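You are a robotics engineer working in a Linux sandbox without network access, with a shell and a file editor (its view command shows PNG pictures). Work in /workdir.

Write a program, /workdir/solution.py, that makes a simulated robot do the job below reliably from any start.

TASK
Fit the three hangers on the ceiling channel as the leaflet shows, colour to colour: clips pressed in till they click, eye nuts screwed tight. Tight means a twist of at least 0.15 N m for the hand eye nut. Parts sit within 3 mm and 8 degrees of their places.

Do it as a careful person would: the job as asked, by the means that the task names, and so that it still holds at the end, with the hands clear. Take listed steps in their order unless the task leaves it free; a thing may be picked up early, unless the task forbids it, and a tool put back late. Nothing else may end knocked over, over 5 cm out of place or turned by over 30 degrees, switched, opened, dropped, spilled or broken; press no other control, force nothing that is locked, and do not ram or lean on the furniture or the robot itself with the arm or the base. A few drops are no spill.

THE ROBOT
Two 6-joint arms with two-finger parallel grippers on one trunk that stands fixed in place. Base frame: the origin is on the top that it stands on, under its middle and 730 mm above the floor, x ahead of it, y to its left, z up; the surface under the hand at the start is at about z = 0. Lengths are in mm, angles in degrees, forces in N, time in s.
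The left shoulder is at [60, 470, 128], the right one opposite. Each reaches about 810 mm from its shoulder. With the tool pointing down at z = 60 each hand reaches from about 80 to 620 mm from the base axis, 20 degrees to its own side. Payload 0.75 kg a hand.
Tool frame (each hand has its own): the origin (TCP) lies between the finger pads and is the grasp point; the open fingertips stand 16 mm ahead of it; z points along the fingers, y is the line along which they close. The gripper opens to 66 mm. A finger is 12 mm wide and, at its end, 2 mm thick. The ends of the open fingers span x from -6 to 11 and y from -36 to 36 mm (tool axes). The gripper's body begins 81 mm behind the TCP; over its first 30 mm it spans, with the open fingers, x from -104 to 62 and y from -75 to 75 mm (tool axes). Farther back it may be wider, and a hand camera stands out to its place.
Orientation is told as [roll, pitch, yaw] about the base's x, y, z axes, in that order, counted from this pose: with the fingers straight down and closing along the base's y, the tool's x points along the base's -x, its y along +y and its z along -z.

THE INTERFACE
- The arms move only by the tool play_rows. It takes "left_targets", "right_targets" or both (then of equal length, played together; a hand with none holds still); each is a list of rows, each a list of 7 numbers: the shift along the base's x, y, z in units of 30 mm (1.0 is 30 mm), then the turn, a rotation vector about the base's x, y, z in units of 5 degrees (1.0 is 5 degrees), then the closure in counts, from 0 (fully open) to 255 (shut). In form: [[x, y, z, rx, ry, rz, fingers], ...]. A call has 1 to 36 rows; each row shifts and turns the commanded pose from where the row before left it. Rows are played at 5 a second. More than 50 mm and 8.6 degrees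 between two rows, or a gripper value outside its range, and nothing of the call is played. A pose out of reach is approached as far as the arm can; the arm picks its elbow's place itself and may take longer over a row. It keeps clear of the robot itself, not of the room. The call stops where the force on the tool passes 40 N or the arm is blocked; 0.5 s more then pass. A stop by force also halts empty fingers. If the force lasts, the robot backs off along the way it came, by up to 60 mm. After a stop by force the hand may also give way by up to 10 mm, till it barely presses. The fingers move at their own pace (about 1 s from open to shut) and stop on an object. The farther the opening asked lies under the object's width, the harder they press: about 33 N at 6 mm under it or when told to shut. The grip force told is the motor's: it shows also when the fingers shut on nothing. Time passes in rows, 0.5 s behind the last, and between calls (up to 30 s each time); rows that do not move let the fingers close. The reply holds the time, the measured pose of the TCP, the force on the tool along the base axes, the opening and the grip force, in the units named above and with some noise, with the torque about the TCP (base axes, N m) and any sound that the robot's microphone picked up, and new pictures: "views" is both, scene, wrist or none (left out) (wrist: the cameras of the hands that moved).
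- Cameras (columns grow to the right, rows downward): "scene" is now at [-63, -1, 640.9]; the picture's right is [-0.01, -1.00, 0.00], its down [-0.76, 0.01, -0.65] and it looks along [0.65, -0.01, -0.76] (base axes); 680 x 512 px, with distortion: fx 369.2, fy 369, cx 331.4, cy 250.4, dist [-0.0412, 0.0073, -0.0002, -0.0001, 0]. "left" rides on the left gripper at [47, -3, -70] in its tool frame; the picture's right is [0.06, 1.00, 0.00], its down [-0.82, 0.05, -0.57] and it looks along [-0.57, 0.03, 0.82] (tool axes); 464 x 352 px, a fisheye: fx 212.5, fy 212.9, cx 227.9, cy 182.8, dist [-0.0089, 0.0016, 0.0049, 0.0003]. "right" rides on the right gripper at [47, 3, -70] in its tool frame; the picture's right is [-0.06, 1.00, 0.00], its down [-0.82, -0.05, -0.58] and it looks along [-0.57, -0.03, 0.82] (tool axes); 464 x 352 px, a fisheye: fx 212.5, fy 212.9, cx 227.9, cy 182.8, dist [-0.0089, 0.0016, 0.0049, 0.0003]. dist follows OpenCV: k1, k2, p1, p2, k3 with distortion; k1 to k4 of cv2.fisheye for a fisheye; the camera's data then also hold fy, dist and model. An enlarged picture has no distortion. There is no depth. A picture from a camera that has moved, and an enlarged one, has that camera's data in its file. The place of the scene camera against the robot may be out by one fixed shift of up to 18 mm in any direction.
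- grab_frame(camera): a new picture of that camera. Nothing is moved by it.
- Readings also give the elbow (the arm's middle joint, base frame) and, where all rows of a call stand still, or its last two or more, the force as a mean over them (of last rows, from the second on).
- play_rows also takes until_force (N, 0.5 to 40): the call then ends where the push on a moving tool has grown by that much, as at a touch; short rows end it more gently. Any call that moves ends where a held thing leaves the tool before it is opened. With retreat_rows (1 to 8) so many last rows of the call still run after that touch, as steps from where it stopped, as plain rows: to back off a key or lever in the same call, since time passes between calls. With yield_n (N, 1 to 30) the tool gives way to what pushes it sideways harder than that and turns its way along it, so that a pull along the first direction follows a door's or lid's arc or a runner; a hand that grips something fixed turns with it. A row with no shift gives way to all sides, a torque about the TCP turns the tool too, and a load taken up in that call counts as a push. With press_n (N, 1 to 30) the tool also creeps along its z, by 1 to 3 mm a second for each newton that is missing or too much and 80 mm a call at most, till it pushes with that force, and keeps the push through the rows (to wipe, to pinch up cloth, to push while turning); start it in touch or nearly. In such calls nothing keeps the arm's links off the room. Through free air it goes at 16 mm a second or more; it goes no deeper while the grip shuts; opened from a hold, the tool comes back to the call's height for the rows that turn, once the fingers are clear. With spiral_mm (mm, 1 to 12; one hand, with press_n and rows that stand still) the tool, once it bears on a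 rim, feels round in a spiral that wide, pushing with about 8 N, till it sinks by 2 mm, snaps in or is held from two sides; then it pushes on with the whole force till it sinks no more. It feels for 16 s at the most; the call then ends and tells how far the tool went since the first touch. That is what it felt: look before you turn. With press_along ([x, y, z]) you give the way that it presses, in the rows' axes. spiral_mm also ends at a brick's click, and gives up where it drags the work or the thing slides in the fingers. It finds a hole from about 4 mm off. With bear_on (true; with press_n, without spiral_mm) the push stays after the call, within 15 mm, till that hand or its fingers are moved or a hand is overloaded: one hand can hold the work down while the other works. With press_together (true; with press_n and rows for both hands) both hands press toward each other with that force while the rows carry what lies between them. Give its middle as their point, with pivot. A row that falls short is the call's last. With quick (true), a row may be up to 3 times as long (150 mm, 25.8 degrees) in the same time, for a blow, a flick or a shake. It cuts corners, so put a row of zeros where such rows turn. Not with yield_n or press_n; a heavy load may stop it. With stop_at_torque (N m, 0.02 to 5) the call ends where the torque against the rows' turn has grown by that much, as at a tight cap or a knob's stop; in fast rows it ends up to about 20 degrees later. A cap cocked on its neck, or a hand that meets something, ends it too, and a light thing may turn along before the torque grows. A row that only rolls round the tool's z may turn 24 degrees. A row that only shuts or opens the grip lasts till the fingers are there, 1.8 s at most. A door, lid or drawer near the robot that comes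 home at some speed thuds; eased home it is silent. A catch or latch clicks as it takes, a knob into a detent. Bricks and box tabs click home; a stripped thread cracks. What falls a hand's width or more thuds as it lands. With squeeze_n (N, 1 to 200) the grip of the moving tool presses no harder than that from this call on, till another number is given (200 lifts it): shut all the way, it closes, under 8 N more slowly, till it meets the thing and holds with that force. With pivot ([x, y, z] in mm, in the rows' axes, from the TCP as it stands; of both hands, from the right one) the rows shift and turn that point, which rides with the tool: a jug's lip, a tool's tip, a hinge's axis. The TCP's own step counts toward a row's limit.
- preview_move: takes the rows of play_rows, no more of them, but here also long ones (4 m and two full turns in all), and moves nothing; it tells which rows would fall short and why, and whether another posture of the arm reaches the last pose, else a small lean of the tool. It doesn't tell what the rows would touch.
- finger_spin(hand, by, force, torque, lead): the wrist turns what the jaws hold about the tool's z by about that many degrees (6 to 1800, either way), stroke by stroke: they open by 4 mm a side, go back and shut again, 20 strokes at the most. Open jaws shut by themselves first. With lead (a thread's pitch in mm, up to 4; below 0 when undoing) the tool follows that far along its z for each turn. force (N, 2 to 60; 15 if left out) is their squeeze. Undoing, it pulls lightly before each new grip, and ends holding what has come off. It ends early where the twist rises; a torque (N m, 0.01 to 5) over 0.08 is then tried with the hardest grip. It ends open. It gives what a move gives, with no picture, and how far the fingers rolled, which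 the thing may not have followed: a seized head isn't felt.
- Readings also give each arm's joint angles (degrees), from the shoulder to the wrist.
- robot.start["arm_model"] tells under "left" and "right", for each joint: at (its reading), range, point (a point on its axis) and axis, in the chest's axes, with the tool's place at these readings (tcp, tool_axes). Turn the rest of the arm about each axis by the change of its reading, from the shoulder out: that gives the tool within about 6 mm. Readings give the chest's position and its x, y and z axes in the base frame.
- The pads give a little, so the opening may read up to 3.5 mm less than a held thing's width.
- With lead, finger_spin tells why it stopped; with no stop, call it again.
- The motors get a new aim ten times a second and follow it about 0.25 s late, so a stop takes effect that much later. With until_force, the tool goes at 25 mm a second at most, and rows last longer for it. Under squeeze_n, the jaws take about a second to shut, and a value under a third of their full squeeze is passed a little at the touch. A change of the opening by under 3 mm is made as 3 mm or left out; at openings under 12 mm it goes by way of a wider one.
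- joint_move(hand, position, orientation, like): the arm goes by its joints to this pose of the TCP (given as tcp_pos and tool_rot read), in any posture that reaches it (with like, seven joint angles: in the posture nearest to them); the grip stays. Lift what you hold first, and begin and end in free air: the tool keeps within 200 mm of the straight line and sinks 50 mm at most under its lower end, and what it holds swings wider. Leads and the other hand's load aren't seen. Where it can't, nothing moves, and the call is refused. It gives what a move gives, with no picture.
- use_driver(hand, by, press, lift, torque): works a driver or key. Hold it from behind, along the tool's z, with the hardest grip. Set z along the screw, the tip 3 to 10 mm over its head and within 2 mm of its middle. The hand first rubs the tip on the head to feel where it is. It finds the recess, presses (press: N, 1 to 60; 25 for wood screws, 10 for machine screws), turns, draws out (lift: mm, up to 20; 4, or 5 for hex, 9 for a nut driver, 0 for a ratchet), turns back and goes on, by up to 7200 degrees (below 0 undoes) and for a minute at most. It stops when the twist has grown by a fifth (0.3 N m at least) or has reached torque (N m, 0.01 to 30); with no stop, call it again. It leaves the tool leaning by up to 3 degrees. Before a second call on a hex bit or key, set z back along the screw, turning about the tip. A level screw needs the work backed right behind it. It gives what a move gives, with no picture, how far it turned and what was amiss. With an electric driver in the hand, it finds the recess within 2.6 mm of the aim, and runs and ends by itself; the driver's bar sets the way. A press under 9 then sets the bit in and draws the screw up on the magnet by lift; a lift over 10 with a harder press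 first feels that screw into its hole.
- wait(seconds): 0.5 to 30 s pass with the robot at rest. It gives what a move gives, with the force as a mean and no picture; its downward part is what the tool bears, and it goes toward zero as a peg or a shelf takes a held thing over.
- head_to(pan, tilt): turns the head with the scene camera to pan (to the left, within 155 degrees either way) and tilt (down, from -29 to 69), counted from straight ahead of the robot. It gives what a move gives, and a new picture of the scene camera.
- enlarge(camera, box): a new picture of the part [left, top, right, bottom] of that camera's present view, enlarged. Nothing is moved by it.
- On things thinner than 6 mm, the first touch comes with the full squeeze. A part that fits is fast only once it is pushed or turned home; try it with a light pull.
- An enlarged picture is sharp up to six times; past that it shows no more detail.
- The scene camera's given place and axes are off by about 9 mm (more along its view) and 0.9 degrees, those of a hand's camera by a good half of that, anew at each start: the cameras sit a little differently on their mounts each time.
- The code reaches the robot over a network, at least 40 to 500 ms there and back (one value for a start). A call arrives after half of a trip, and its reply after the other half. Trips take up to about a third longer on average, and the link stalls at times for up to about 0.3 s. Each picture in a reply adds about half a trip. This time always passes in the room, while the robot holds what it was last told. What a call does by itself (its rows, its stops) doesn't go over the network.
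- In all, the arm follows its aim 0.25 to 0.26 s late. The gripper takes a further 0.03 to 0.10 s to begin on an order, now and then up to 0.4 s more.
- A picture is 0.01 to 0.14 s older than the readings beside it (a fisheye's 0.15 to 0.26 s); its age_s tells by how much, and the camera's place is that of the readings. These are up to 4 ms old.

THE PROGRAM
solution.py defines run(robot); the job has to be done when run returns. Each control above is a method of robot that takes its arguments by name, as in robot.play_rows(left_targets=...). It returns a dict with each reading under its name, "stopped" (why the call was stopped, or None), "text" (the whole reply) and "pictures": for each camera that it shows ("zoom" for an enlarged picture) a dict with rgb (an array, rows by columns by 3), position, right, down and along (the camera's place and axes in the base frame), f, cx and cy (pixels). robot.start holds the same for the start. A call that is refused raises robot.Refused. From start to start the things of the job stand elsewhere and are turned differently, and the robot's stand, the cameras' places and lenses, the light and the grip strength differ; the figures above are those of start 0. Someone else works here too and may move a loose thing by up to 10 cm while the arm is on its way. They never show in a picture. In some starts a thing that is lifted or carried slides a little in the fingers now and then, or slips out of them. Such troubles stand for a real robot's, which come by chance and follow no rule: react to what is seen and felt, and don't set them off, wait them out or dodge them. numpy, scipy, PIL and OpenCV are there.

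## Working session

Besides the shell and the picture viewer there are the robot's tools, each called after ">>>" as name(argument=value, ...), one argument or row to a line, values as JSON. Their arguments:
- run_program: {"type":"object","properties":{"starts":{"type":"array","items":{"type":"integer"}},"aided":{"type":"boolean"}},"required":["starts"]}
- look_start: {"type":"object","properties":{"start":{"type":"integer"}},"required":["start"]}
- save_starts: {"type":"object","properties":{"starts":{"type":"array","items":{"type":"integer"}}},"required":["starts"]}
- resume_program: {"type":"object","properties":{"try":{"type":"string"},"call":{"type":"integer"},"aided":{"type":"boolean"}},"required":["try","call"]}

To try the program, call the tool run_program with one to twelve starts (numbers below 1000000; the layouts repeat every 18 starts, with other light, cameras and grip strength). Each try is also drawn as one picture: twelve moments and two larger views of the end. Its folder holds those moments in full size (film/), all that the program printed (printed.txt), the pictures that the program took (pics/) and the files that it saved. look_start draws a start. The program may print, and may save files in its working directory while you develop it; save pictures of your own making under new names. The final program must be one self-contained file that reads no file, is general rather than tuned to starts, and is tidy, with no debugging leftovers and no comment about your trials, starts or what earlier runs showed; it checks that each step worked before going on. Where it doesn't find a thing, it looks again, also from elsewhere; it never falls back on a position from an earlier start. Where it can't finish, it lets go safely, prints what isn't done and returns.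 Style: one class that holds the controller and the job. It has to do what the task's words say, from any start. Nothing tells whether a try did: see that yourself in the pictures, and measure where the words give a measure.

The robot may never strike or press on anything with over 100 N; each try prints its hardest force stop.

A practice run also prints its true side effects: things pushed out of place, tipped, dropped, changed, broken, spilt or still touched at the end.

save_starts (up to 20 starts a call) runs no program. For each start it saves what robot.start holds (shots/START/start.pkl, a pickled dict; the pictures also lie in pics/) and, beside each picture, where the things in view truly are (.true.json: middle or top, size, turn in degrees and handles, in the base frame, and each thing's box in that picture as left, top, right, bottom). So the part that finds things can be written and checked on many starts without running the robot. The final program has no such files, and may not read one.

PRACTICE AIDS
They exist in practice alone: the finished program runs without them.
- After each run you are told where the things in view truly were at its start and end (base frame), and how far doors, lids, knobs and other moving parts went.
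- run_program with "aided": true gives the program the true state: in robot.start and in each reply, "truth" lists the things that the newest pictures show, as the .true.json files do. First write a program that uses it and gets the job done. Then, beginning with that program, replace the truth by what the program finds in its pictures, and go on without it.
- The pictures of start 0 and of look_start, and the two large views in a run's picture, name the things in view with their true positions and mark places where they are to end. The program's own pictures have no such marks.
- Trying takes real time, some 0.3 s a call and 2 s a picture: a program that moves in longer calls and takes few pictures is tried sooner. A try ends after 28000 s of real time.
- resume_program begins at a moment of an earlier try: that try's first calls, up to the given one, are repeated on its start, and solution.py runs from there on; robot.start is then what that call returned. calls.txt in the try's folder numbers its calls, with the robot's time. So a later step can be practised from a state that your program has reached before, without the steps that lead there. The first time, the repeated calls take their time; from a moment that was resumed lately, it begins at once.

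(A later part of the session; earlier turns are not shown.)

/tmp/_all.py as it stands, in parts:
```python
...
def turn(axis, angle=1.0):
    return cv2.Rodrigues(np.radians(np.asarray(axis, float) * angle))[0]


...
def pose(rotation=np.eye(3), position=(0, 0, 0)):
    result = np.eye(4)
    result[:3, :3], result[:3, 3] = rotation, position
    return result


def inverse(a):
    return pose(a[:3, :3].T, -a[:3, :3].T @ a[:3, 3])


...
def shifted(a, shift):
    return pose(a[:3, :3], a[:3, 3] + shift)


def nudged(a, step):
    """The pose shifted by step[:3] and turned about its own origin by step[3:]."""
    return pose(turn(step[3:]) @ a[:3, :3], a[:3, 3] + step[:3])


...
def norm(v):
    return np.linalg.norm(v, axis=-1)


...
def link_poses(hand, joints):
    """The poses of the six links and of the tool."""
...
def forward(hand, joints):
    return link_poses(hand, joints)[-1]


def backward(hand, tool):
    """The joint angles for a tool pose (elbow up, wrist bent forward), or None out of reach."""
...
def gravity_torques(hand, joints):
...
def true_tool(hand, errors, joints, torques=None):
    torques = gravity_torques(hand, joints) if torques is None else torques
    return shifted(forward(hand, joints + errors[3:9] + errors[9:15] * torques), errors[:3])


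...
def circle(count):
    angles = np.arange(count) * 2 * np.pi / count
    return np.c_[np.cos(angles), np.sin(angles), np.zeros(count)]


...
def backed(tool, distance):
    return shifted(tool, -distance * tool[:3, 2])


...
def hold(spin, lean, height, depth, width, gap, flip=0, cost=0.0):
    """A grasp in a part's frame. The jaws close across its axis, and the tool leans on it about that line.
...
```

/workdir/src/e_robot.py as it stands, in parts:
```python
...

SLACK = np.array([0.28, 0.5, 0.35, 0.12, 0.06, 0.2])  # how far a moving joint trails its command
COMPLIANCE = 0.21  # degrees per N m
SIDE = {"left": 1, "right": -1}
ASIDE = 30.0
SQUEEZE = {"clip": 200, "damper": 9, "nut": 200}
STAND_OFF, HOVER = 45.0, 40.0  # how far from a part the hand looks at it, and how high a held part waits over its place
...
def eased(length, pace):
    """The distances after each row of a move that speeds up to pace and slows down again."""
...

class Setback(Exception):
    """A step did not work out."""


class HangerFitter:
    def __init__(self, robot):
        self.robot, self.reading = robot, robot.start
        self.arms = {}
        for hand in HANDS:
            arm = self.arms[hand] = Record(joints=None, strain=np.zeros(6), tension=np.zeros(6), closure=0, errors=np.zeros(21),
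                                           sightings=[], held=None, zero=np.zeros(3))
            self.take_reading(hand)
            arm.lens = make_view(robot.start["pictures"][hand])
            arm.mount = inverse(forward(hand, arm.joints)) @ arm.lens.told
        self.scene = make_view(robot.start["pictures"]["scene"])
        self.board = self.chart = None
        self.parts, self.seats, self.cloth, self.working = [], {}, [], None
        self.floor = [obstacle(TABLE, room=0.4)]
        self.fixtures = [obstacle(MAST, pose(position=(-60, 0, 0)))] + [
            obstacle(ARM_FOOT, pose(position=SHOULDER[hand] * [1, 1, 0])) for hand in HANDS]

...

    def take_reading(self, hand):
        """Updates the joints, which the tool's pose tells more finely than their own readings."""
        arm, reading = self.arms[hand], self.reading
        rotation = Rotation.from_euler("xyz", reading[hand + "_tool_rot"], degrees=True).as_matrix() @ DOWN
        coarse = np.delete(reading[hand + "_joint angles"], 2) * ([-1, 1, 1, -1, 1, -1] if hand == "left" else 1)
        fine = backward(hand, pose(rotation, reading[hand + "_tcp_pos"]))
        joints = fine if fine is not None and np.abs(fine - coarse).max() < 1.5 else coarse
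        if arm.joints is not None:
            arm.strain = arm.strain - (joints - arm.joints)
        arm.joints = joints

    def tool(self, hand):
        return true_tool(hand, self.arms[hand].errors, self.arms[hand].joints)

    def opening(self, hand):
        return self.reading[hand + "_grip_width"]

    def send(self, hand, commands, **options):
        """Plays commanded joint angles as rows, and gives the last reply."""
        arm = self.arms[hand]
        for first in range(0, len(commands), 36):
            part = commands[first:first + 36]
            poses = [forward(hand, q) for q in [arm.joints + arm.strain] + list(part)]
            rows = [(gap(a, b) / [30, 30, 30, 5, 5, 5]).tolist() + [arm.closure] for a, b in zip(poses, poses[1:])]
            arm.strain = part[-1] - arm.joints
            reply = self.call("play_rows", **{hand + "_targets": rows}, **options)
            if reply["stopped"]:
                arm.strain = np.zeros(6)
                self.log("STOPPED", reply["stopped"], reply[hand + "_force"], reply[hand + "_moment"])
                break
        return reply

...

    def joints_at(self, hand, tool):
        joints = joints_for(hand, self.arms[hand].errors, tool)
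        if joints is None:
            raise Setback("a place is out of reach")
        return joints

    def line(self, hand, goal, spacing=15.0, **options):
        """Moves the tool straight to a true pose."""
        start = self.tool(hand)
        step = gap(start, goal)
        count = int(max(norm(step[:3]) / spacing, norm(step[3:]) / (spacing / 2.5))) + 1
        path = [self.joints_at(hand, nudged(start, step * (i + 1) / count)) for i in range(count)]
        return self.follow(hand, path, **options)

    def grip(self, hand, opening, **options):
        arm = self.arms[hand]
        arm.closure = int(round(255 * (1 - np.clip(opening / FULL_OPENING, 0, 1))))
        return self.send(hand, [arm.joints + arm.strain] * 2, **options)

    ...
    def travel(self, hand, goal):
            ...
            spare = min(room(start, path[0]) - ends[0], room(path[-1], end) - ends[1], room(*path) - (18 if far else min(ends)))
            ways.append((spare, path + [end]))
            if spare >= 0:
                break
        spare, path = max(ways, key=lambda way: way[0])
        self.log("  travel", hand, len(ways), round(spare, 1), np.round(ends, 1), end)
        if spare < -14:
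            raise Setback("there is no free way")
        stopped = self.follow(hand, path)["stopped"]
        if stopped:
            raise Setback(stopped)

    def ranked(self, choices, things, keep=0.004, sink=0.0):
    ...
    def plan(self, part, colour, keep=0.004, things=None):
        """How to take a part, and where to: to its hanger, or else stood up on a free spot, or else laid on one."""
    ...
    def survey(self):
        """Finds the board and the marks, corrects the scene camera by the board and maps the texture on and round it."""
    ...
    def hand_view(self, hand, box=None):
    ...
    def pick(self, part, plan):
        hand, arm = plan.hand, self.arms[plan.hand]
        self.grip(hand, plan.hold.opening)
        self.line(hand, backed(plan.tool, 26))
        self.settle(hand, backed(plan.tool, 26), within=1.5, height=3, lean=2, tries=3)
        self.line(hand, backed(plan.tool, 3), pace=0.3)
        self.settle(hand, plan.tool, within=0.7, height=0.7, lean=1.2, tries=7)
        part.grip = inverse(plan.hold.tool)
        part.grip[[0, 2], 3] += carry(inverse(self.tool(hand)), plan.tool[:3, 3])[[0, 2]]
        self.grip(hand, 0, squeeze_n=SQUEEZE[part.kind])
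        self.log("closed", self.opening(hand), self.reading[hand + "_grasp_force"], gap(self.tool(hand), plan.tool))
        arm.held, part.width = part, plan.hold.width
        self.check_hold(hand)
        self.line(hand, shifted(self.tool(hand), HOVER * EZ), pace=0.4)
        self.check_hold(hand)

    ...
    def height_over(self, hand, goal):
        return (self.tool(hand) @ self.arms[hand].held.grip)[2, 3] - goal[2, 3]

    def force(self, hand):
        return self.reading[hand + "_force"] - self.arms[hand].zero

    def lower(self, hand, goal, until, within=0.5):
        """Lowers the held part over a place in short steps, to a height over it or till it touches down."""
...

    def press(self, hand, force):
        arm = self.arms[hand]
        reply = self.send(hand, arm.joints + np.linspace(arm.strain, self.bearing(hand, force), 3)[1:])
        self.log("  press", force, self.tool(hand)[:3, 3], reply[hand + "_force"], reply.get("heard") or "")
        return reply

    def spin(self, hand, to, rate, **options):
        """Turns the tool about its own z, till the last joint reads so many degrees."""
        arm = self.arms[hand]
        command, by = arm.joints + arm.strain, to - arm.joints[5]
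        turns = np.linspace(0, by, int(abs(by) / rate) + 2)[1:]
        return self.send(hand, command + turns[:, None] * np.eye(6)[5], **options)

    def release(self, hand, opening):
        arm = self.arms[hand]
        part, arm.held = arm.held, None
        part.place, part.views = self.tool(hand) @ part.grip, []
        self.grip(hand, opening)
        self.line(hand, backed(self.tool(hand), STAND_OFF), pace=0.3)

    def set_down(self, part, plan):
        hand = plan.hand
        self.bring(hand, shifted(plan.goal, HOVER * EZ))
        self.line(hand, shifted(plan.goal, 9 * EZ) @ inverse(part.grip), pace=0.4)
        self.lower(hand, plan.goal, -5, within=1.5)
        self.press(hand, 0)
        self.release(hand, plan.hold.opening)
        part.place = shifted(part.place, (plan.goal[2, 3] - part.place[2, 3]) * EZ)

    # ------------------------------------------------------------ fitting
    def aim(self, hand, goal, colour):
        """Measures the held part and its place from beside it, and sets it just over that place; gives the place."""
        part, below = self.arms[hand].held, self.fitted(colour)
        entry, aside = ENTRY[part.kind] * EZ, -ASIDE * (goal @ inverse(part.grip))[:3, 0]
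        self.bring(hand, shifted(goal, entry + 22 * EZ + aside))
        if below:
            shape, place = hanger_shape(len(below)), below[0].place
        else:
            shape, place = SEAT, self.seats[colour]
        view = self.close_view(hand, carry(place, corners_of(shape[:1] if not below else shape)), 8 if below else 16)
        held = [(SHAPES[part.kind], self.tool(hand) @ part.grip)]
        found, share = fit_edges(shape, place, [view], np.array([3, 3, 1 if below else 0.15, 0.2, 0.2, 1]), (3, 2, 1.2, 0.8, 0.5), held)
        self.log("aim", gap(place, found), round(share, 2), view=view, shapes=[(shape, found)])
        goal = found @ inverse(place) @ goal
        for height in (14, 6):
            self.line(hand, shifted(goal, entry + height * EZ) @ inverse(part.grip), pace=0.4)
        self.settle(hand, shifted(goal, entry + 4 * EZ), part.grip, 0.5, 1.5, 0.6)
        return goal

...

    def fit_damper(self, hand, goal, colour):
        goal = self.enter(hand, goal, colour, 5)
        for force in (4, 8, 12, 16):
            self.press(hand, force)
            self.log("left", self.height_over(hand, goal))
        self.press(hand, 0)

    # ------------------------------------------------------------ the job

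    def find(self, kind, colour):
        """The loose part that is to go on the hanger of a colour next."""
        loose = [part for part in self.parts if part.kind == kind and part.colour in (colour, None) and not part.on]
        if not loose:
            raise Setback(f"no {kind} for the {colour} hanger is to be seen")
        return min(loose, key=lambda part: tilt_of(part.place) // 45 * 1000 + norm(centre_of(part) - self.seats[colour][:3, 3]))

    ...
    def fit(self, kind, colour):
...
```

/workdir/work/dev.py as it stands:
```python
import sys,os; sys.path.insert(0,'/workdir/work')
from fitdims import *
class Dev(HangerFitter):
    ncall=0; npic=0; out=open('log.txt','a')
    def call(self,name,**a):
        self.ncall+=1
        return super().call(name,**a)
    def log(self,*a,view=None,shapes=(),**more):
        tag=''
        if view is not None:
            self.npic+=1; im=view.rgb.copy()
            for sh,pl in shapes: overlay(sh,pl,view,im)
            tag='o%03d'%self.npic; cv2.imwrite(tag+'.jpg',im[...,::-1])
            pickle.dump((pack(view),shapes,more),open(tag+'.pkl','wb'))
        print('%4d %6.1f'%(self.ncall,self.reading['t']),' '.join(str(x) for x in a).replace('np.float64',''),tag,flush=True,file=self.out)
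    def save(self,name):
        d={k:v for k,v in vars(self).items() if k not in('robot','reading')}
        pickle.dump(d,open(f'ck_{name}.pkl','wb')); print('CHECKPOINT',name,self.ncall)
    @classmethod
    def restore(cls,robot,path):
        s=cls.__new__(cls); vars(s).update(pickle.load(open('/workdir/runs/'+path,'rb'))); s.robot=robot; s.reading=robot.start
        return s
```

View /workdir/work/a.png

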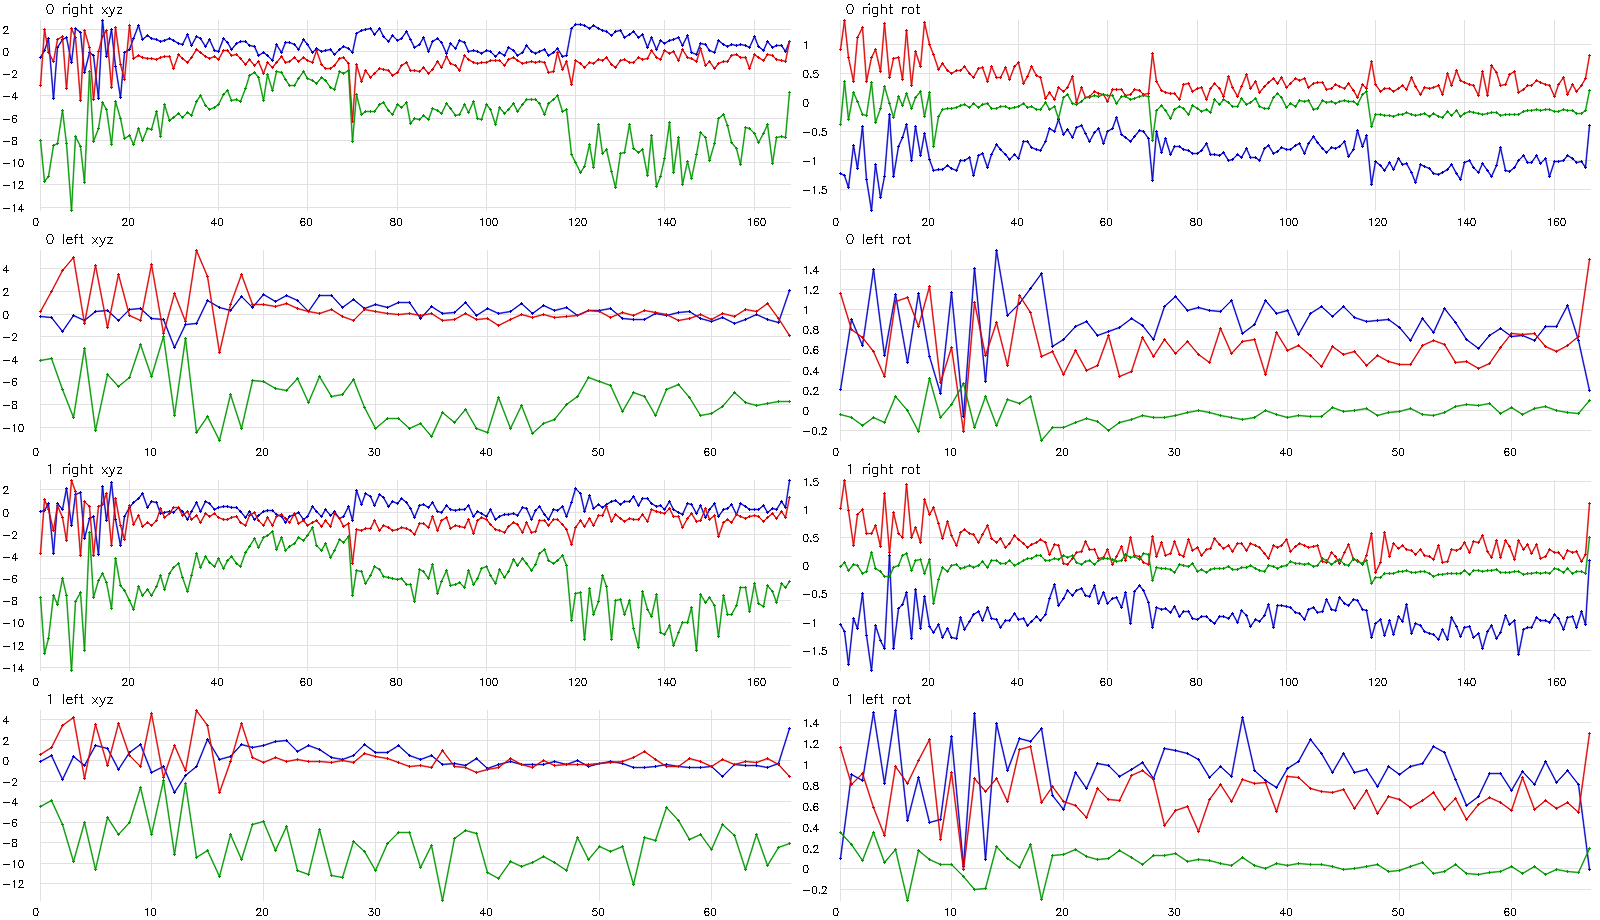

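```bash
cd /workdir; cp -r src work/src_old1; python3 - <<'E'
import re
p='src/e_robot.py'; s=open(p).read()
def cut(s,a,b,new):
    i=s.index(a); j=s.index(b,i); return s[:i]+new+s[j:]
s=cut(s,'SLACK = np','SIDE = {','''SLACK = np.array([0.31, 0.5, 0.43, 0.17, 0.12, 0.28])  # how far a moving joint trails its command
DROOP = np.array([0, 0.15, 0.14, 0.7, 0.6, 0])  # how far a joint hangs under its command, per N m of the arm's weight
COMPLIANCE = 0.21  # how far a joint gives way to a push, per N m
ROW_UNITS = np.array([30, 30, 30, 5, 5, 5])
''')
s=s.replace('''Record(joints=None, strain=np.zeros(6), tension=np.zeros(6), closure=0, errors=np.zeros(21),
                                           sightings=[], held=None, zero=np.zeros(3))
            self.take_reading(hand)
''','''Record(closure=0, errors=np.zeros(21), sightings=[], held=None)
            self.take_reading(hand)
            self.guess_command(hand)
''')
s=cut(s,'    def take_reading','    def tool(','''    def told_tool(self, hand):
        rotation = Rotation.from_euler("xyz", self.reading[hand + "_tool_rot"], degrees=True).as_matrix()
        return pose(rotation @ DOWN, self.reading[hand + "_tcp_pos"])

    def take_reading(self, hand):
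        """Updates the joints, which the tool's pose tells more finely than their own readings."""
        coarse = np.delete(self.reading[hand + "_joint angles"], 2) * ([-1, 1, 1, -1, 1, -1] if hand == "left" else 1)
        fine = backward(hand, self.told_tool(hand))
        self.arms[hand].joints = fine if fine is not None and np.abs(fine - coarse).max() < 1.5 else coarse

    def guess_command(self, hand):
        """At the start and after a stop the commanded pose is known only roughly."""
        arm = self.arms[hand]
        arm.command, arm.aim, arm.anchored = self.told_tool(hand), arm.joints, False

    def anchor(self, hand):
        """Commands a pose just over the tool's, from which the rows can be counted exactly."""
        arm, command = self.arms[hand], shifted(self.told_tool(hand), 6 * EZ)
        try:
            reply = self.call("joint_move", hand=hand, position=command[:3, 3].tolist(),
                              orientation=self.reading[hand + "_tool_rot"], like=self.reading[hand + "_joint angles"])
        except self.robot.Refused:
            return
        self.guess_command(hand)
        if not reply["stopped"]:
            arm.command, arm.anchored = command, True

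''')
s=cut(s,'    def send(','    def joints_at','''    def send(self, hand, aims, **options):
        """Plays commanded joint angles as rows, in the steps that the robot resolves, and gives the last reply."""
        arm = self.arms[hand]
        for first in range(0, len(aims), 36):
            rows, command = [], arm.command
            for aim in aims[first:first + 36]:
                step = gap(command, forward(hand, aim))
                step = np.r_[step[:3].round(1), step[3:].round(2)]
                rows.append((step / ROW_UNITS).tolist() + [arm.closure])
                command = nudged(command, step)
            reply = self.call("play_rows", **{hand + "_targets": rows}, **options)
            arm.command, arm.aim = command, aim
            if reply["stopped"]:
                self.guess_command(hand)
                self.log("STOPPED", reply["stopped"], reply[hand + "_force"], reply[hand + "_moment"])
                if "stop_at_torque" not in options:
                    raise Setback(reply["stopped"])
                break
        return reply

    def follow(self, hand, path, pace=0.8):
        """Eases through joint angles, making up for each joint's droop and for its slack in the way that it goes."""
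        path = np.vstack([self.arms[hand].joints, path])
        dense, leads = [path[0]], [np.zeros(6)]
        for a, b in zip(path, path[1:]):
            count = int(np.abs(b - a).max() / 4) + 1
            dense += [a + (b - a) * (i + 1) / count for i in range(count)]
            share = np.clip((b - a) / 0.06, -1, 1)
            leads += [SLACK * share + leads[-1] * (1 - np.abs(share)) * 0.5] * count
        poses = [forward(hand, q) for q in dense]
        steps = np.array([gap(a, b) for a, b in zip(poses, poses[1:])])
        sizes = np.max([norm(steps[:, :3]) / 40, norm(steps[:, 3:]) / 6.5, np.abs(np.diff(dense, axis=0)).max(1) / 12], 0)
        lengths = np.r_[0, np.cumsum(sizes + 1e-6)]
        times = eased(lengths[-1], pace)
        wanted = np.array([np.interp(times, lengths, column) for column in np.transpose(dense)]).T
        aims = [holding(hand, q) + leads[i] for q, i in zip(wanted, np.searchsorted(lengths, times - 1e-9))]
        self.send(hand, aims + aims[-1:])

    def slopes(self, hand, tip):
        """How a frame that rides on the tool moves for a degree of each joint."""
        arm, at = self.arms[hand], self.tool(hand) @ tip
        return np.array([gap(at, true_tool(hand, arm.errors, arm.joints + 0.1 * e) @ tip) * 10 for e in np.eye(6)]).T

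    def remedy(self, hand, tip, step):
        """The change of the joints that makes a small step; the first joint is too coarse for that."""
        weights = np.array([1, 1, 1, 0.6, 0.6, 0.6])
        return np.r_[0, np.linalg.lstsq(self.slopes(hand, tip)[:, 1:] * weights[:, None], step * weights, rcond=None)[0]]

    def hop(self, hand, joints, tip):
        """Rises a little and comes down to joint angles with the joints sliding, so that friction acts alike each time."""
        slopes, rise = self.slopes(hand, tip) * np.c_[[1, 1, 1, 1.5, 1.5, 1.5]], np.array([0.0, -1, -1, 0, 0, 0])
        level = np.delete(slopes, 2, 0)
        rise[3:5] = -np.linalg.lstsq(level[:, 3:5], level @ rise, rcond=None)[0]
        rise *= HOP / (slopes @ rise)[2]
        sweep = np.where(np.abs(rise) < 0.6, [0, 0, 0, 0.6, 0.6, 0] * np.where(rise < 0, -1, 1), 0)
        lead = SLACK * np.sign(rise + sweep)
        left = joints - self.arms[hand].joints
        end = holding(hand, joints) + np.where(lead, 0, SLACK * np.sign(left) * (np.abs(left) > 0.15))
        top = end + rise + sweep + lead
        down = [end - lead + share * rise + max(2 * share - 1, 0) * sweep for share in np.linspace(5 / 6, 0, 6)]
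        self.send(hand, [(self.arms[hand].aim + top) / 2, top, top] + down + down[-1:])

    def settle(self, hand, goal, tip=np.eye(4), within=1.0, height=1.2, tries=5):
        """Hops till a frame that rides on the tool lands within so many mm of a pose; gives the joint angles to ask for."""
        arm, joints = self.arms[hand], self.joints_at(hand, goal @ inverse(tip))
        for count in range(tries):
            if abs(joints[0] - arm.joints[0]) < 0.3:
                joints = joints + self.remedy(hand, tip, self.slopes(hand, tip)[:, 0] * (joints[0] - arm.joints[0]))
                joints[0] = arm.joints[0]
            self.hop(hand, joints, tip)
            error = gap(self.tool(hand) @ tip, goal)
            self.log("  hop", error, self.reading[hand + "_force"])
            joints = joints + self.remedy(hand, tip, error) / (1 + 0.4 * min(count, 2))
            joints[0] = arm.joints[0]
            if norm(error[:2]) < within and abs(error[2]) < height:
                break
        return joints

''')
s=s.replace('''        return self.follow(hand, path, **options)
''','''        self.follow(hand, path, pace)
''').replace("def line(self, hand, goal, spacing=15.0, **options):","def line(self, hand, goal, pace=0.4):").replace("norm(step[:3]) / spacing, norm(step[3:]) / (spacing / 2.5))","norm(step[:3]) / 15, norm(step[3:]) / 6)")
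s=s.replace("return self.send(hand, [arm.joints + arm.strain] * 2, **options)","self.send(hand, [arm.aim] * 2, **options)")
s=s.replace('''        stopped = self.follow(hand, path)["stopped"]
        if stopped:
            raise Setback(stopped)
''','''        self.follow(hand, path)
''')
s=s.replace('''        arm = self.arms[hand]
        start, end = arm.joints, self.joints_at(hand, goal)
''','''        arm = self.arms[hand]
        if not arm.anchored:
            self.anchor(hand)
        start, end = arm.joints, self.joints_at(hand, goal)
''')
s=s.replace('''class Setback(''','''def holding(hand, joints):
    """The command that holds the joints at these angles."""
    return joints - DROOP * gravity_torques(hand, joints)


class Setback(''')
s=s.replace("ASIDE = 30.0\n","ASIDE, HOP = 30.0, 12.0\n")
s=s.replace('''        self.line(hand, backed(plan.tool, 26))
        self.settle(hand, backed(plan.tool, 26), within=1.5, height=3, lean=2, tries=3)
        self.line(hand, backed(plan.tool, 3), pace=0.3)
        self.settle(hand, plan.tool, within=0.7, height=0.7, lean=1.2, tries=7)
''','''        self.line(hand, backed(plan.tool, 30))
        self.line(hand, backed(plan.tool, 5), 0.3)
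        self.settle(hand, plan.tool)
''')
s=cut(s,'    def force(','    def release(','''    def press(self, hand, force):
        """Strains the joints so that the tool bears straight down with about that force; tells what is heard."""
        arm = self.arms[hand]
        links, change = link_poses(hand, arm.joints), (self.reading[hand + "_force"] - force * EZ) * [0.5, 0.5, 1]
        torques = [np.cross(links[-1][:3, 3] - link[:3, 3], change) @ link[:3, :3] @ axis / 1000
                   for link, axis in zip(links, AXES)]
        reply = self.send(hand, np.linspace(arm.aim, arm.aim + COMPLIANCE * np.array(torques), 3)[1:])
        self.log("  press", force, self.tool(hand)[:3, 3], reply[hand + "_force"], reply.get("heard") or "")
        return reply.get("heard")

    def touch(self, hand, most):
        """Presses lightly till the tool bears on something; tells whether it did within so many mm."""
        start = self.tool(hand)[2, 3]
        for _ in range(8):
            before = self.tool(hand)[2, 3]
            self.press(hand, 5)
            if self.reading[hand + "_force"][2] > 3.5 and before - self.tool(hand)[2, 3] < 0.6:
                return True
            if start - self.tool(hand)[2, 3] > most:
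                break
        return False

    def spin(self, hand, to, rate, **options):
        """Turns the tool about its own z, till the last joint reads so many degrees."""
        aim = self.arms[hand].aim
        angles = np.linspace(aim[5], to, int(abs(to - aim[5]) / rate) + 2)[1:]
        return self.send(hand, [np.r_[aim[:5], angle] for angle in angles], **options)

''')
s=s.replace('''        self.line(hand, shifted(plan.goal, 9 * EZ) @ inverse(part.grip), pace=0.4)
        self.lower(hand, plan.goal, -5, within=1.5)
''','''        self.line(hand, shifted(plan.goal, 2 * EZ) @ inverse(part.grip), 0.3)
        self.touch(hand, 12)
''')
s=cut(s,'        for height in (14, 6):','    # ------------------------------------------------------------ the job','''        self.line(hand, shifted(goal, entry + 12 * EZ) @ inverse(part.grip))
        return goal

    def attempts(self, hand, goal, colour):
        """Sets the held part down on its hanger again and again, feeling round; gives the measured place each time."""
        part = self.arms[hand].held
        for radius in (0.9, 1.6):
            place = self.aim(hand, goal, colour)
            joints = self.settle(hand, shifted(place, (ENTRY[part.kind] + 4) * EZ), part.grip, 0.6, 2)
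            for offset in np.vstack([np.zeros((2, 3)), radius * circle(6)]):
                self.hop(hand, joints + self.remedy(hand, part.grip, np.r_[offset - 6 * EZ, 0, 0, 0]), part.grip)
                miss = gap(self.tool(hand) @ part.grip, shifted(place, offset))
                self.log("  attempt", offset, miss, self.reading[hand + "_force"])
                joints = joints + 0.4 * self.remedy(hand, part.grip, miss * [1, 1, 0, 0, 0, 0])
                yield place
                self.press(hand, 0)
            self.line(hand, shifted(self.tool(hand), 20 * EZ))
        raise Setback(f"the {part.kind} does not go on")

    def goes_in(self, hand, goal):
        """Whether the held part sinks past the rim or stud that it has been set down at."""
        entry = ENTRY[self.arms[hand].held.kind]
        self.touch(hand, self.height_over(hand, goal) - entry + 5)
        return self.height_over(hand, goal) < entry - 4

    def fit_clip(self, hand, goal, colour):
        part = self.arms[hand].held
        goal = next(place for place in self.attempts(hand, goal, colour) if self.goes_in(hand, place))
        self.line(hand, shifted(goal, EZ) @ inverse(part.grip), 0.2)
        self.log("down", gap(goal, self.tool(hand) @ part.grip))
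        for force in range(6, 37, 4):
            if self.press(hand, force):
                self.press(hand, min(force + 3, 36))
                break
        self.log("left", gap(goal, self.tool(hand) @ part.grip))
        self.press(hand, 0)
        self.press(hand, -3)
        self.log("pulled", gap(goal, self.tool(hand) @ part.grip))
        self.press(hand, 0)
        return goal

    def fit_damper(self, hand, goal, colour):
        part = self.arms[hand].held
        goal = next(place for place in self.attempts(hand, goal, colour) if self.goes_in(hand, place))
        for height in (20, 10, 0):
            self.line(hand, shifted(goal, height * EZ) @ inverse(part.grip), 0.2)
            self.log("down", gap(goal, self.tool(hand) @ part.grip), self.reading[hand + "_force"])
        self.touch(hand, 10)
        self.log("left", gap(goal, self.tool(hand) @ part.grip))
        self.press(hand, 0)
        return goal

''')
s=s.replace('''shifted(self.tool(hand), HOVER * EZ), pace=0.4)''','shifted(self.tool(hand), HOVER * EZ))').replace("STAND_OFF), pace=0.3)","STAND_OFF), 0.3)")
open(p,'w').write(s)
E
grep -n "strain\|tension\|\.zero\|self.force\|self.lower" src/e_robot.py
cat > solution.py <<'E'
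import sys; sys.path.insert(0,'/workdir/work')
from dev import *
def run(robot):
    s=Dev(robot); s.survey(); c='blue'
    for kind in ('clip','damper'):
        part,p=s.fit(kind,c); goal=getattr(s,'fit_'+kind)(p.hand,p.goal,c)
        s.release(p.hand,p.hold.opening); part.on,part.place=c,goal
    part,p=s.fit('nut',c); h=p.hand; arm=s.arms[h]
    j6=s.joints_at(h,p.goal@inverse(part.grip))[5]; goal=p.goal@pose(turn(EZ,j6+160))
    s.plan_,s.goal_=p,goal; s.save('nut')
    goal=s.aim(h,goal,c); joints=s.settle(h,shifted(goal,14*EZ),part.grip,.6,2)
    for off in [(0,0),(0,0),(3,0),(1.5,0),(-1.5,0),(-3,0),(0,3),(0,1.5),(0,-1.5),(0,-3),(0,0)]:
        s.hop(h,joints+s.remedy(h,part.grip,np.r_[off,-6,0,0,0]),part.grip); a=gap(goal,s.tool(h)@part.grip)[:3]; s.touch(h,8)
        s.log('probe',off,a,gap(goal,s.tool(h)@part.grip)); s.press(h,0)
    s.touch(h,8)
    s.log('on',view=s.hand_view(h,(150,10,310,170)))
    for to in range(-120,161,40):
        r=s.spin(h,to,20,stop_at_torque=0.2)
        s.log('spin',to,arm.joints[5].round(1),gap(goal,s.tool(h)@part.grip)[:3],r[h+'_force'],r[h+'_moment'],s.opening(h),r.get('heard'))
        s.press(h,5)
    s.save('turned')
    for f in (0,-3,-5): s.press(h,f)
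    s.log('on',view=s.hand_view(h,(150,10,310,170)))
E
```

```text
44:            arm = self.arms[hand] = Record(closure=0, errors=np.zeros(21), sightings=[], held=None)
122:        dense, leads = [path[0]], [np.zeros(6)]
209:            points, needs = np.vstack([points, load]), np.r_[needs, np.zeros(len(load))]
589:            for offset in np.vstack([np.zeros((2, 3)), radius * circle(6)]):
```

>>> run_program(
  starts=[1,2],
)

```text
start 1: the program ran to its end; ended at 572 s after 248 calls; force stops 0; side effects: hg eye green is still touched; picture: runs/025_start1/film.png
truly, at the start (base frame, mm): rubber damper middle [457.0, -141.0, 28.0], turned 102.0 degrees; rubber damper middle [491.0, -205.0, 28.0], turned -17.0 degrees; rubber damper middle [465.0, 44.0, 28.0], turned -98.0 degrees; hanger clip middle [199.0, -86.0, 36.0], turned 15.0 degrees; hand eye nut middle [204.0, -363.0, 20.0], turned 66.0 degrees; hanger clip middle [418.0, 302.0, 36.0], turned -17.0 degrees; hand eye nut middle [451.0, -430.0, 22.0], turned 158.0 degrees; hanger clip middle [325.0, 156.0, 36.0], turned -132.0 degrees; hand eye nut middle [341.0, -469.0, 22.0], turned 102.0 degrees; orange work t-shirt middle [542.0, 449.0, 44.0], its own corners (two of the hem, then the upper outer ends) [[550.0, 355.0, 4.0], [523.0, 459.0, 2.0], [671.0, 368.0, 12.0], [483.0, 380.0, 1.0]], the middle of its top edge [574.0, 559.0, 4.0], 12% lying open
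truly, at the end (base frame, mm): rubber damper middle [457.0, -141.0, 28.0], turned 103.0 degrees; rubber damper middle [278.0, -94.0, 52.0], turned -4.0 degrees; rubber damper middle [465.0, 44.0, 28.0], turned -98.0 degrees; hanger clip middle [199.0, -86.0, 36.0], turned 15.0 degrees; hand eye nut middle [278.0, -93.0, 108.0], turned 82.0 degrees; hanger clip middle [278.0, -93.0, 46.0], turned 90.0 degrees; hand eye nut middle [452.0, -430.0, 22.0], turned 159.0 degrees; hanger clip middle [325.0, 156.0, 36.0], turned -132.0 degrees; hand eye nut middle [341.0, -469.0, 22.0], turned 102.0 degrees; ceiling channel middle [278.0, -93.0, 24.0], turned -90.0 degrees; hanger kit board middle [348.0, -93.0, 14.0], turned -90.0 degrees; hanger leaflet middle [629.0, -78.0, 133.0], turned -90.0 degrees; orange work t-shirt middle [542.0, 449.0, 44.0], its own corners (two of the hem, then the upper outer ends) [[550.0, 355.0, 4.0], [523.0, 459.0, 2.0], [671.0, 368.0, 12.0], [483.0, 380.0, 1.0]], the middle of its top edge [574.0, 559.0, 4.0], 12% lying open
CHECKPOINT nut 173
CHECKPOINT turned 244

start 2: the program ran to its end; ended at 504 s after 251 calls; force stops 0; side effects: hg eye green is still touched; picture: runs/025_start2/film.png
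truly, at the start (base frame, mm): rubber damper middle [407.0, -266.0, 28.0], turned 152.0 degrees; rubber damper middle [377.0, 94.0, 28.0], turned -40.0 degrees; rubber damper middle [435.0, 99.0, 28.0], turned -80.0 degrees; hanger clip middle [115.0, 184.0, 29.0], turned 73.0 degrees; hand eye nut middle [220.0, -364.0, 22.0], turned -147.0 degrees; hanger clip middle [437.0, 284.0, 36.0], turned 103.0 degrees; hand eye nut middle [383.0, -358.0, 22.0], turned -75.0 degrees; hanger clip middle [444.0, 157.0, 36.0], turned 28.0 degrees; hand eye nut middle [474.0, -321.0, 22.0], turned -165.0 degrees; orange work t-shirt middle [542.0, 449.0, 44.0], its own corners (two of the hem, then the upper outer ends) [[550.0, 355.0, 4.0], [523.0, 459.0, 2.0], [671.0, 368.0, 12.0], [483.0, 380.0, 1.0]], the middle of its top edge [574.0, 559.0, 4.0], 12% lying open; ceiling channel middle [278.0, -93.0, 24.0], turned -90.0 degrees; hanger kit board middle [348.0, -93.0, 14.0], turned -90.0 degrees
truly, at the end (base frame, mm): rubber damper middle [277.0, -94.0, 52.0], turned 147.0 degrees; rubber damper middle [435.0, 99.0, 28.0], turned -80.0 degrees; hanger clip middle [115.0, 184.0, 29.0], turned 73.0 degrees; hand eye nut middle [268.0, -112.0, 77.0], turned -101.0 degrees; hanger clip middle [278.0, -93.0, 46.0], turned 90.0 degrees; hand eye nut middle [383.0, -358.0, 22.0], turned -75.0 degrees; hanger clip middle [444.0, 157.0, 36.0], turned 28.0 degrees; hand eye nut middle [474.0, -321.0, 22.0], turned -165.0 degrees; ceiling channel middle [278.0, -93.0, 24.0], turned -90.0 degrees; hanger kit board middle [348.0, -93.0, 14.0], turned -90.0 degrees; hanger leaflet middle [620.0, -93.0, 133.0], turned -90.0 degrees; orange work t-shirt middle [542.0, 449.0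, 44.0], its own corners (two of the hem, then the upper outer ends) [[550.0, 355.0, 4.0], [523.0, 459.0, 2.0], [671.0, 368.0, 12.0], [483.0, 380.0, 1.0]], the middle of its top edge [574.0, 559.0, 4.0], 12% lying open
CHECKPOINT nut 169
CHECKPOINT turned 247
```

```bash
cd /workdir; grep -v "travel\|sight" runs/025_start1/log.txt | cut -c1-170 | sed 's/  */ /g' | awk '/checkpoint/{next} {print}' | grep -v " press 5 \| press 0 " | tail -95
```

```text
 7 1.4 scan [('damper', 'green', [472.0, -123.0, 28.0], 0, (0.7)), ('damper', 'red', [481.0, 62.0, 28.0], 1, (0.69)), ('damper', 'blue', [506.0, -187.0, 28.0], 1, (0
 7 1.4 plan clip blue stage 1 left 1.4 5.9 [-34.19 22.4 102.28 31.64 67.38 56.93] [-47.91 44.25 74.64 -64.09 35.96 88.11] [405. -74. 14.8] 
 26 89.6 inspect clip [-0.01 -0.92 -0.24] tilt 81.5 fit 0.60 edges 0.58 o001
 26 89.6 plan clip blue stage 1 left 2.3 5.5 [-34.56 22.88 100.77 24.35 71.35 57.02] [-48.09 44.75 72.76 -67.72 36.7 84.51] [405. -74. 14.8] 
 30 100.7 hop [-0. -0.38 -0.68 0.25 0.11 0.02] [1.9, -1.2, 0.4] 
 31 102.4 closed 38.9 33.2 [ 0.37 -0.99 0.04 0.07 -0.13 0.18] 
 35 110.7 grip clip [-0.49 0.44 -0.18 -0.09 -0.6 -0.39] 0.88 o002
 41 123.6 plan clip blue stage 0 right 0.8 0.7 [ 49.01 39.69 66.23 0.05 74.09 -41.15] [59.46 26.69 88.86 0. 64.45 59.46] [293. -75. 16.2] 
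 61 189.5 inspect clip [-0.7 -0.05 2.93] tilt 0.2 fit 0.78 edges 0.89 o003
 61 189.5 plan clip blue stage 0 right 1.3 0.6 [ 48.93 34.84 74.82 -0.67 70.89 -40.48] [ 59.82 23.1 95.29 -0.72 62.37 -119.18] [293. -75. 16.2] 
 65 200.4 hop [ 0.45 -0.34 -1.3 -0.32 0.08 0.03] [-0.4, -0.1, 0.4] 
 66 203.5 hop [-0.24 -0.05 0.53 0.17 -0.03 0.03] [0.0, 0.6, 1.5] 
 67 205.3 closed 38.9 33.1 [-0.15 0.64 1.44 0.37 -0.03 0.03] 
 71 213.7 grip clip [-0.89 0.3 0.45 0.12 -0.48 0.02] 0.89 o004
 72 213.7 aim [-0.08 -0.11 0.41 -0. 0.46 -0.03] 0.79 o005
 74 221.6 hop [ 0.61 0.57 0.26 0.08 -0.36 0.29] [0.5, 1.2, 0.4] 
 75 224.7 hop [-0.66 0.01 -0.34 -0.12 0.06 -0.51] [-0.5, -0.9, -0.2] 
 76 227.6 hop [-0.71 -0.06 -0.94 -0.02 -0.06 0.29] [0.0, 0.0, 1.0] 
 77 230.7 hop [ 0.64 -0.27 0.23 -0.52 -0.24 -0.21] [0.6, 0.3, 0.0] 
 78 233.7 hop [-0.75 1.18 -0.23 0.09 0.04 0.29] [0.5, -0.6, 0.2] 
 79 236.7 attempt [0. 0. 0.] [ 0.84 -0.22 -14.55 -0.32 -0.34 -0.2 ] [0.5, 1.5, 0.5] 
 81 239.8 down [-0.86 -0.65 2.3 0.01 0.03 0.27] 
 82 241.2 press 6 [293.02 -75.21 42.73] [0.1, -1.0, 7.0] 
 83 242.6 press 10 [293.12 -75.21 42.63] [-0.3, -0.4, 13.0] 
 84 244.0 press 14 [293.22 -75.21 42.63] [0.7, -0.2, 10.5] 
 85 245.6 press 18 [293.21 -75.21 42.53] [0.3, -0.8, 18.3] 
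 86 247.0 press 22 [293.02 -75.31 42.53] [0.4, -0.8, 19.6] 
 87 248.4 press 26 [293.32 -75.71 41.82] [-0.5, -0.9, 23.0] snap 
 88 249.7 press 29 [293.32 -75.8 41.72] [-0.1, 0.2, 27.5] 
 88 249.7 left [-0.38 -1.09 1.19 -0.09 -0.16 -0.03] 
 90 252.5 press -3 [293.12 -75.6 41.61] [0.9, 2.1, -2.4] 
 90 252.5 pulled [-0.58 -0.93 1.08 -0.19 -0.16 -0.03] 
 93 257.9 plan damper blue stage 1 right 0.9 2.6 [ 36.29 26.14 93.25 -17.31 45.57 -132.51] [ 52.94 16.44 109.07 -23.51 45.17 -111.25] [ 377. -144. 15.]
 97 264.4 inspect damper [-0.31 0.44 0.89] tilt 0.8 fit 0.73 edges 0.68 o006
 97 264.4 plan damper blue stage 1 right 2.1 2.5 [ 36.29 25.93 93.39 -17.05 45.39 -132.8 ] [ 52.95 16.41 109.09 -23.49 45.15 -111.27] [ 377. -144. 15.]
 101 275.0 hop [ 0.13 0.85 -0.91 0.1 0.1 0.32] [-0.3, 0.6, 0.9] 
 102 277.8 closed 29.0 7.7 [ 0.42 0.75 -0.41 0.1 0.1 0.22] 
 106 283.8 grip damper [ 0.62 0.16 -0.63 0.15 -0.09 0.05] 0.90 o007
 111 295.0 plan damper blue stage 0 right 0.3 1.5 [ 45.49 22.03 96.17 -0.95 62.6 -113.34] [ 59.61 20.98 92.85 -0.33 67.13 -99.52] [293.11 -75.11 38.61] 
 115 299.8 inspect damper [-0.35 0.11 1.71] tilt 0.1 fit 0.79 edges 0.79 o008
 115 299.8 plan damper blue stage 0 right 2.3 1.3 [ 45.52 21.78 96.18 -0.92 62.74 -105.41] [ 59.61 20.97 92.86 -0.33 67.13 -109.51] [293.11 -75.11 38.
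 119 310.7 hop [ 0.82 -0.08 -0.46 -0.09 -0.17 0.16] [0.4, 0.0, 0.8] 
 120 313.7 closed 29.0 7.9 [ 0.32 0.82 0.65 0.1 -0.05 0.06] 
 124 320.0 grip damper [-0.54 0.27 -0.15 0.04 0.16 0. ] 0.75 o009
 125 320.0 aim [-1.34 -1.54 1.16 -0.09 -0.13 -0.48] 0.9 o010
 127 328.2 hop [ 0.56 0.76 0.1 0.04 -0.21 0.29] [0.7, 0.2, 0.0] 
 128 331.2 hop [-0.76 -0.92 0.2 -0.12 0.04 -0.41] [0.2, 0.3, 0.6] 
 129 334.2 hop [-0.57 0.86 -0.2 -0.18 0.24 0.19] [1.0, 0.0, 1.1] 
 130 337.2 hop [ 0.45 -0.09 -0.5 -0.06 -0.18 -0.12] [-0.3, 0.6, 0.5] 
 131 340.1 attempt [0. 0. 0.] [ -0.23 -0.11 -34.19 -0.04 -0.08 -0. ] [0.9, 0.0, 0.7] 
 134 344.7 down [ 0.37 0.28 23.75 -0.1 -0.1 -0.02] [-0.5, -0.4, 9.3] 
 135 346.7 down [-0.04 0.56 10.84 0.3 -0.09 -0.05] [-0.3, 0.5, 0.4] 
 136 348.6 down [ 0.73 0.08 0.41 0.26 -0.29 0.02] [0.5, 1.7, 0.9] 
 137 350.0 left [ 0.69 0.1 -0.19 0.28 -0.2 0.02] 
 140 355.8 plan nut blue stage 1 right 2.9 4.9 [ 14.95 -0.81 140.33 20.26 68.32 27.62] [ 20.19 28.87 106.09 64.85 75.01 -131.55] [ 377. -144. 15.] 
 145 370.0 inspect nut [0.14 0.18 0.26] tilt 93.3 fit 0.49 edges 0.49 o011
 145 370.0 plan nut blue stage 1 right 4.4 5.3 [ 15.29 -1.07 140.17 20.04 68.08 27.79] [ 15.39 27.12 109.36 62.83 76.81 -134.37] [ 377. -179. 15.] 
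 149 381.0 hop [ 0.66 0.04 -0.28 -0.4 -0.19 -0.29] [0.1, 0.0, 0.6] 
 150 382.8 closed 4.6 33.1 [ 0.96 0.14 0.33 -0.32 -0.23 -0.24] 
 155 394.7 grip nut [-2.5 0.03 1.14 0.14 -0.95 -0.25] 0.75 o012
 161 408.1 plan nut blue stage 0 right 1.1 0.6 [41.81 14.68 99.58 -0.16 66.44 12.53] [ 59.54 17.25 85.78 -0.32 77.94 -119.51] [293.32 -75.1 64.61] 
 165 417.0 inspect nut [0.08 0.51 1.53] tilt 0.2 fit 0.63 edges 0.70 o013
 165 417.0 plan nut blue stage 0 right 2.1 0.2 [42.12 14.75 99.16 -0.69 66.97 18.16] [59.54 17.25 85.8 -0.34 77.89 0.49] [293.32 -75.1 64.61] 
 169 428.0 hop [-0.95 0.42 -0.45 0.24 0.25 0.03] [0.8, -0.4, 0.6] 
 170 430.9 hop [ 1.44 -0.08 1.24 -0.17 -0.04 -0.26] [0.1, 0.6, 0.3] 
 171 433.9 hop [-0.25 -0.38 -1.17 -0.07 0.22 0.23] [0.6, 1.2, 0.3] 
 172 435.8 closed 5.0 33.1 [ 0.54 -0.28 0.54 -0.04 -0.1 0.33] 
 177 450.0 grip nut [-0.65 -0.59 -1.38 0.81 -0.2 0.19] 0.71 o014
 178 450.0 aim [-0.97 -0.72 1.15 0.02 -0.23 -0.36] 0.69 o015
 180 458.4 hop [-0.01 -0.38 0.05 -0.37 -0.04 -0.08] [0.7, 0.7, 0.4] 
 183 464.3 probe (0, 0) [-0.02 -0.24 7.9 ] [-0.8 -0. 3.68 -0.25 0.32 -0.03] 
 187 471.6 probe (0, 0) [-2.3 -1.02 5.98] [-1.98 0.05 4.18 -0.38 0.47 0.17] 
 191 478.8 probe (3, 0) [ 1.34 -1.4 6.06] [ 1.39 -0.24 3.76 -0.62 0.15 -0.32] 
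 195 485.9 probe (1.5, 0) [ 0.32 -1.49 5.86] [ 0.13 -0.15 3.87 -0.54 0.2 0.18] 
 199 493.2 probe (-1.5, 0) [-2.28 -0.86 6.2 ] [-1.85 0.11 4.09 -0.23 0.46 0.27] 
 203 500.6 probe (-3, 0) [-1.27 -1.45 7. ] [-0.55 -0.01 3.8 -0. 0.65 -0.13] 
 207 508.0 probe (0, 3) [-0.24 0.46 4.98] [ 0.03 0.24 3.87 -0.64 0.64 -0.12] 
 211 515.4 probe (0, 1.5) [-1.07 -0.93 5.88] [-0.57 -0.56 3.87 -0.64 0.64 -0.12] 
 215 522.6 probe (0, -1.5) [-0.83 -1.9 7.29] [-1.27 -0.31 4.37 -0.34 0.12 0.17] 
 220 531.1 probe (0, -3) [ 0.39 -2.13 7.99] [-1.45 -0.01 4.39 0. 0.01 0.06] 
 224 538.3 probe (0, 0) [ 0.05 -1.19 5.69] [-0.18 -0.28 4.08 -0.31 0.4 -0.03] 
 228 542.5 on o016
 229 544.6 spin -120 -120.6 [-0.14 0.29 4.02] [-0.7, 0.9, 5.5] [0.0, 0.07, 0.01] 5.0 None 
 231 547.8 spin -80 -80.7 [0.1 0.75 4.2 ] [-0.2, 2.0, 4.2] [0.05, 0.06, 0.08] 5.0 None 
 233 550.8 spin -40 -40.4 [0.92 0.66 3.97] [0.6, 1.2, 6.4] [0.15, -0.01, 0.05] 5.0 None 
 235 553.9 spin 0 -0.3 [ 0.95 -0. 3.99] [1.0, 1.0, 4.1] [0.05, 0.02, 0.03] 5.0 None 
 237 556.8 spin 40 39.6 [ 0.64 -0.7 3.87] [0.4, 0.6, 4.8] [0.02, 0.12, 0.07] 5.0 None 
 239 559.7 spin 80 79.6 [ 0.46 -1.06 3.51] [0.8, 0.3, 4.1] [0.08, 0.08, 0.04] 5.0 None 
 241 562.8 spin 120 119.6 [ 0.19 -1.03 3.33] [-0.4, -0.1, 7.8] [0.08, 0.09, 0.05] 5.0 None 
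 243 565.7 spin 160 159.6 [-0.45 -0.78 3.18] [0.2, 0.4, 5.0] [0.08, 0.03, 0.07] 5.0 None 
 246 569.9 press -3 [292.36 -75.16 135.72] [0.3, 1.0, 0.1] 
 247 571.3 press -5 [292.66 -74.96 135.72] [-0.6, 0.4, -2.9] 
 248 571.3 on o017
```

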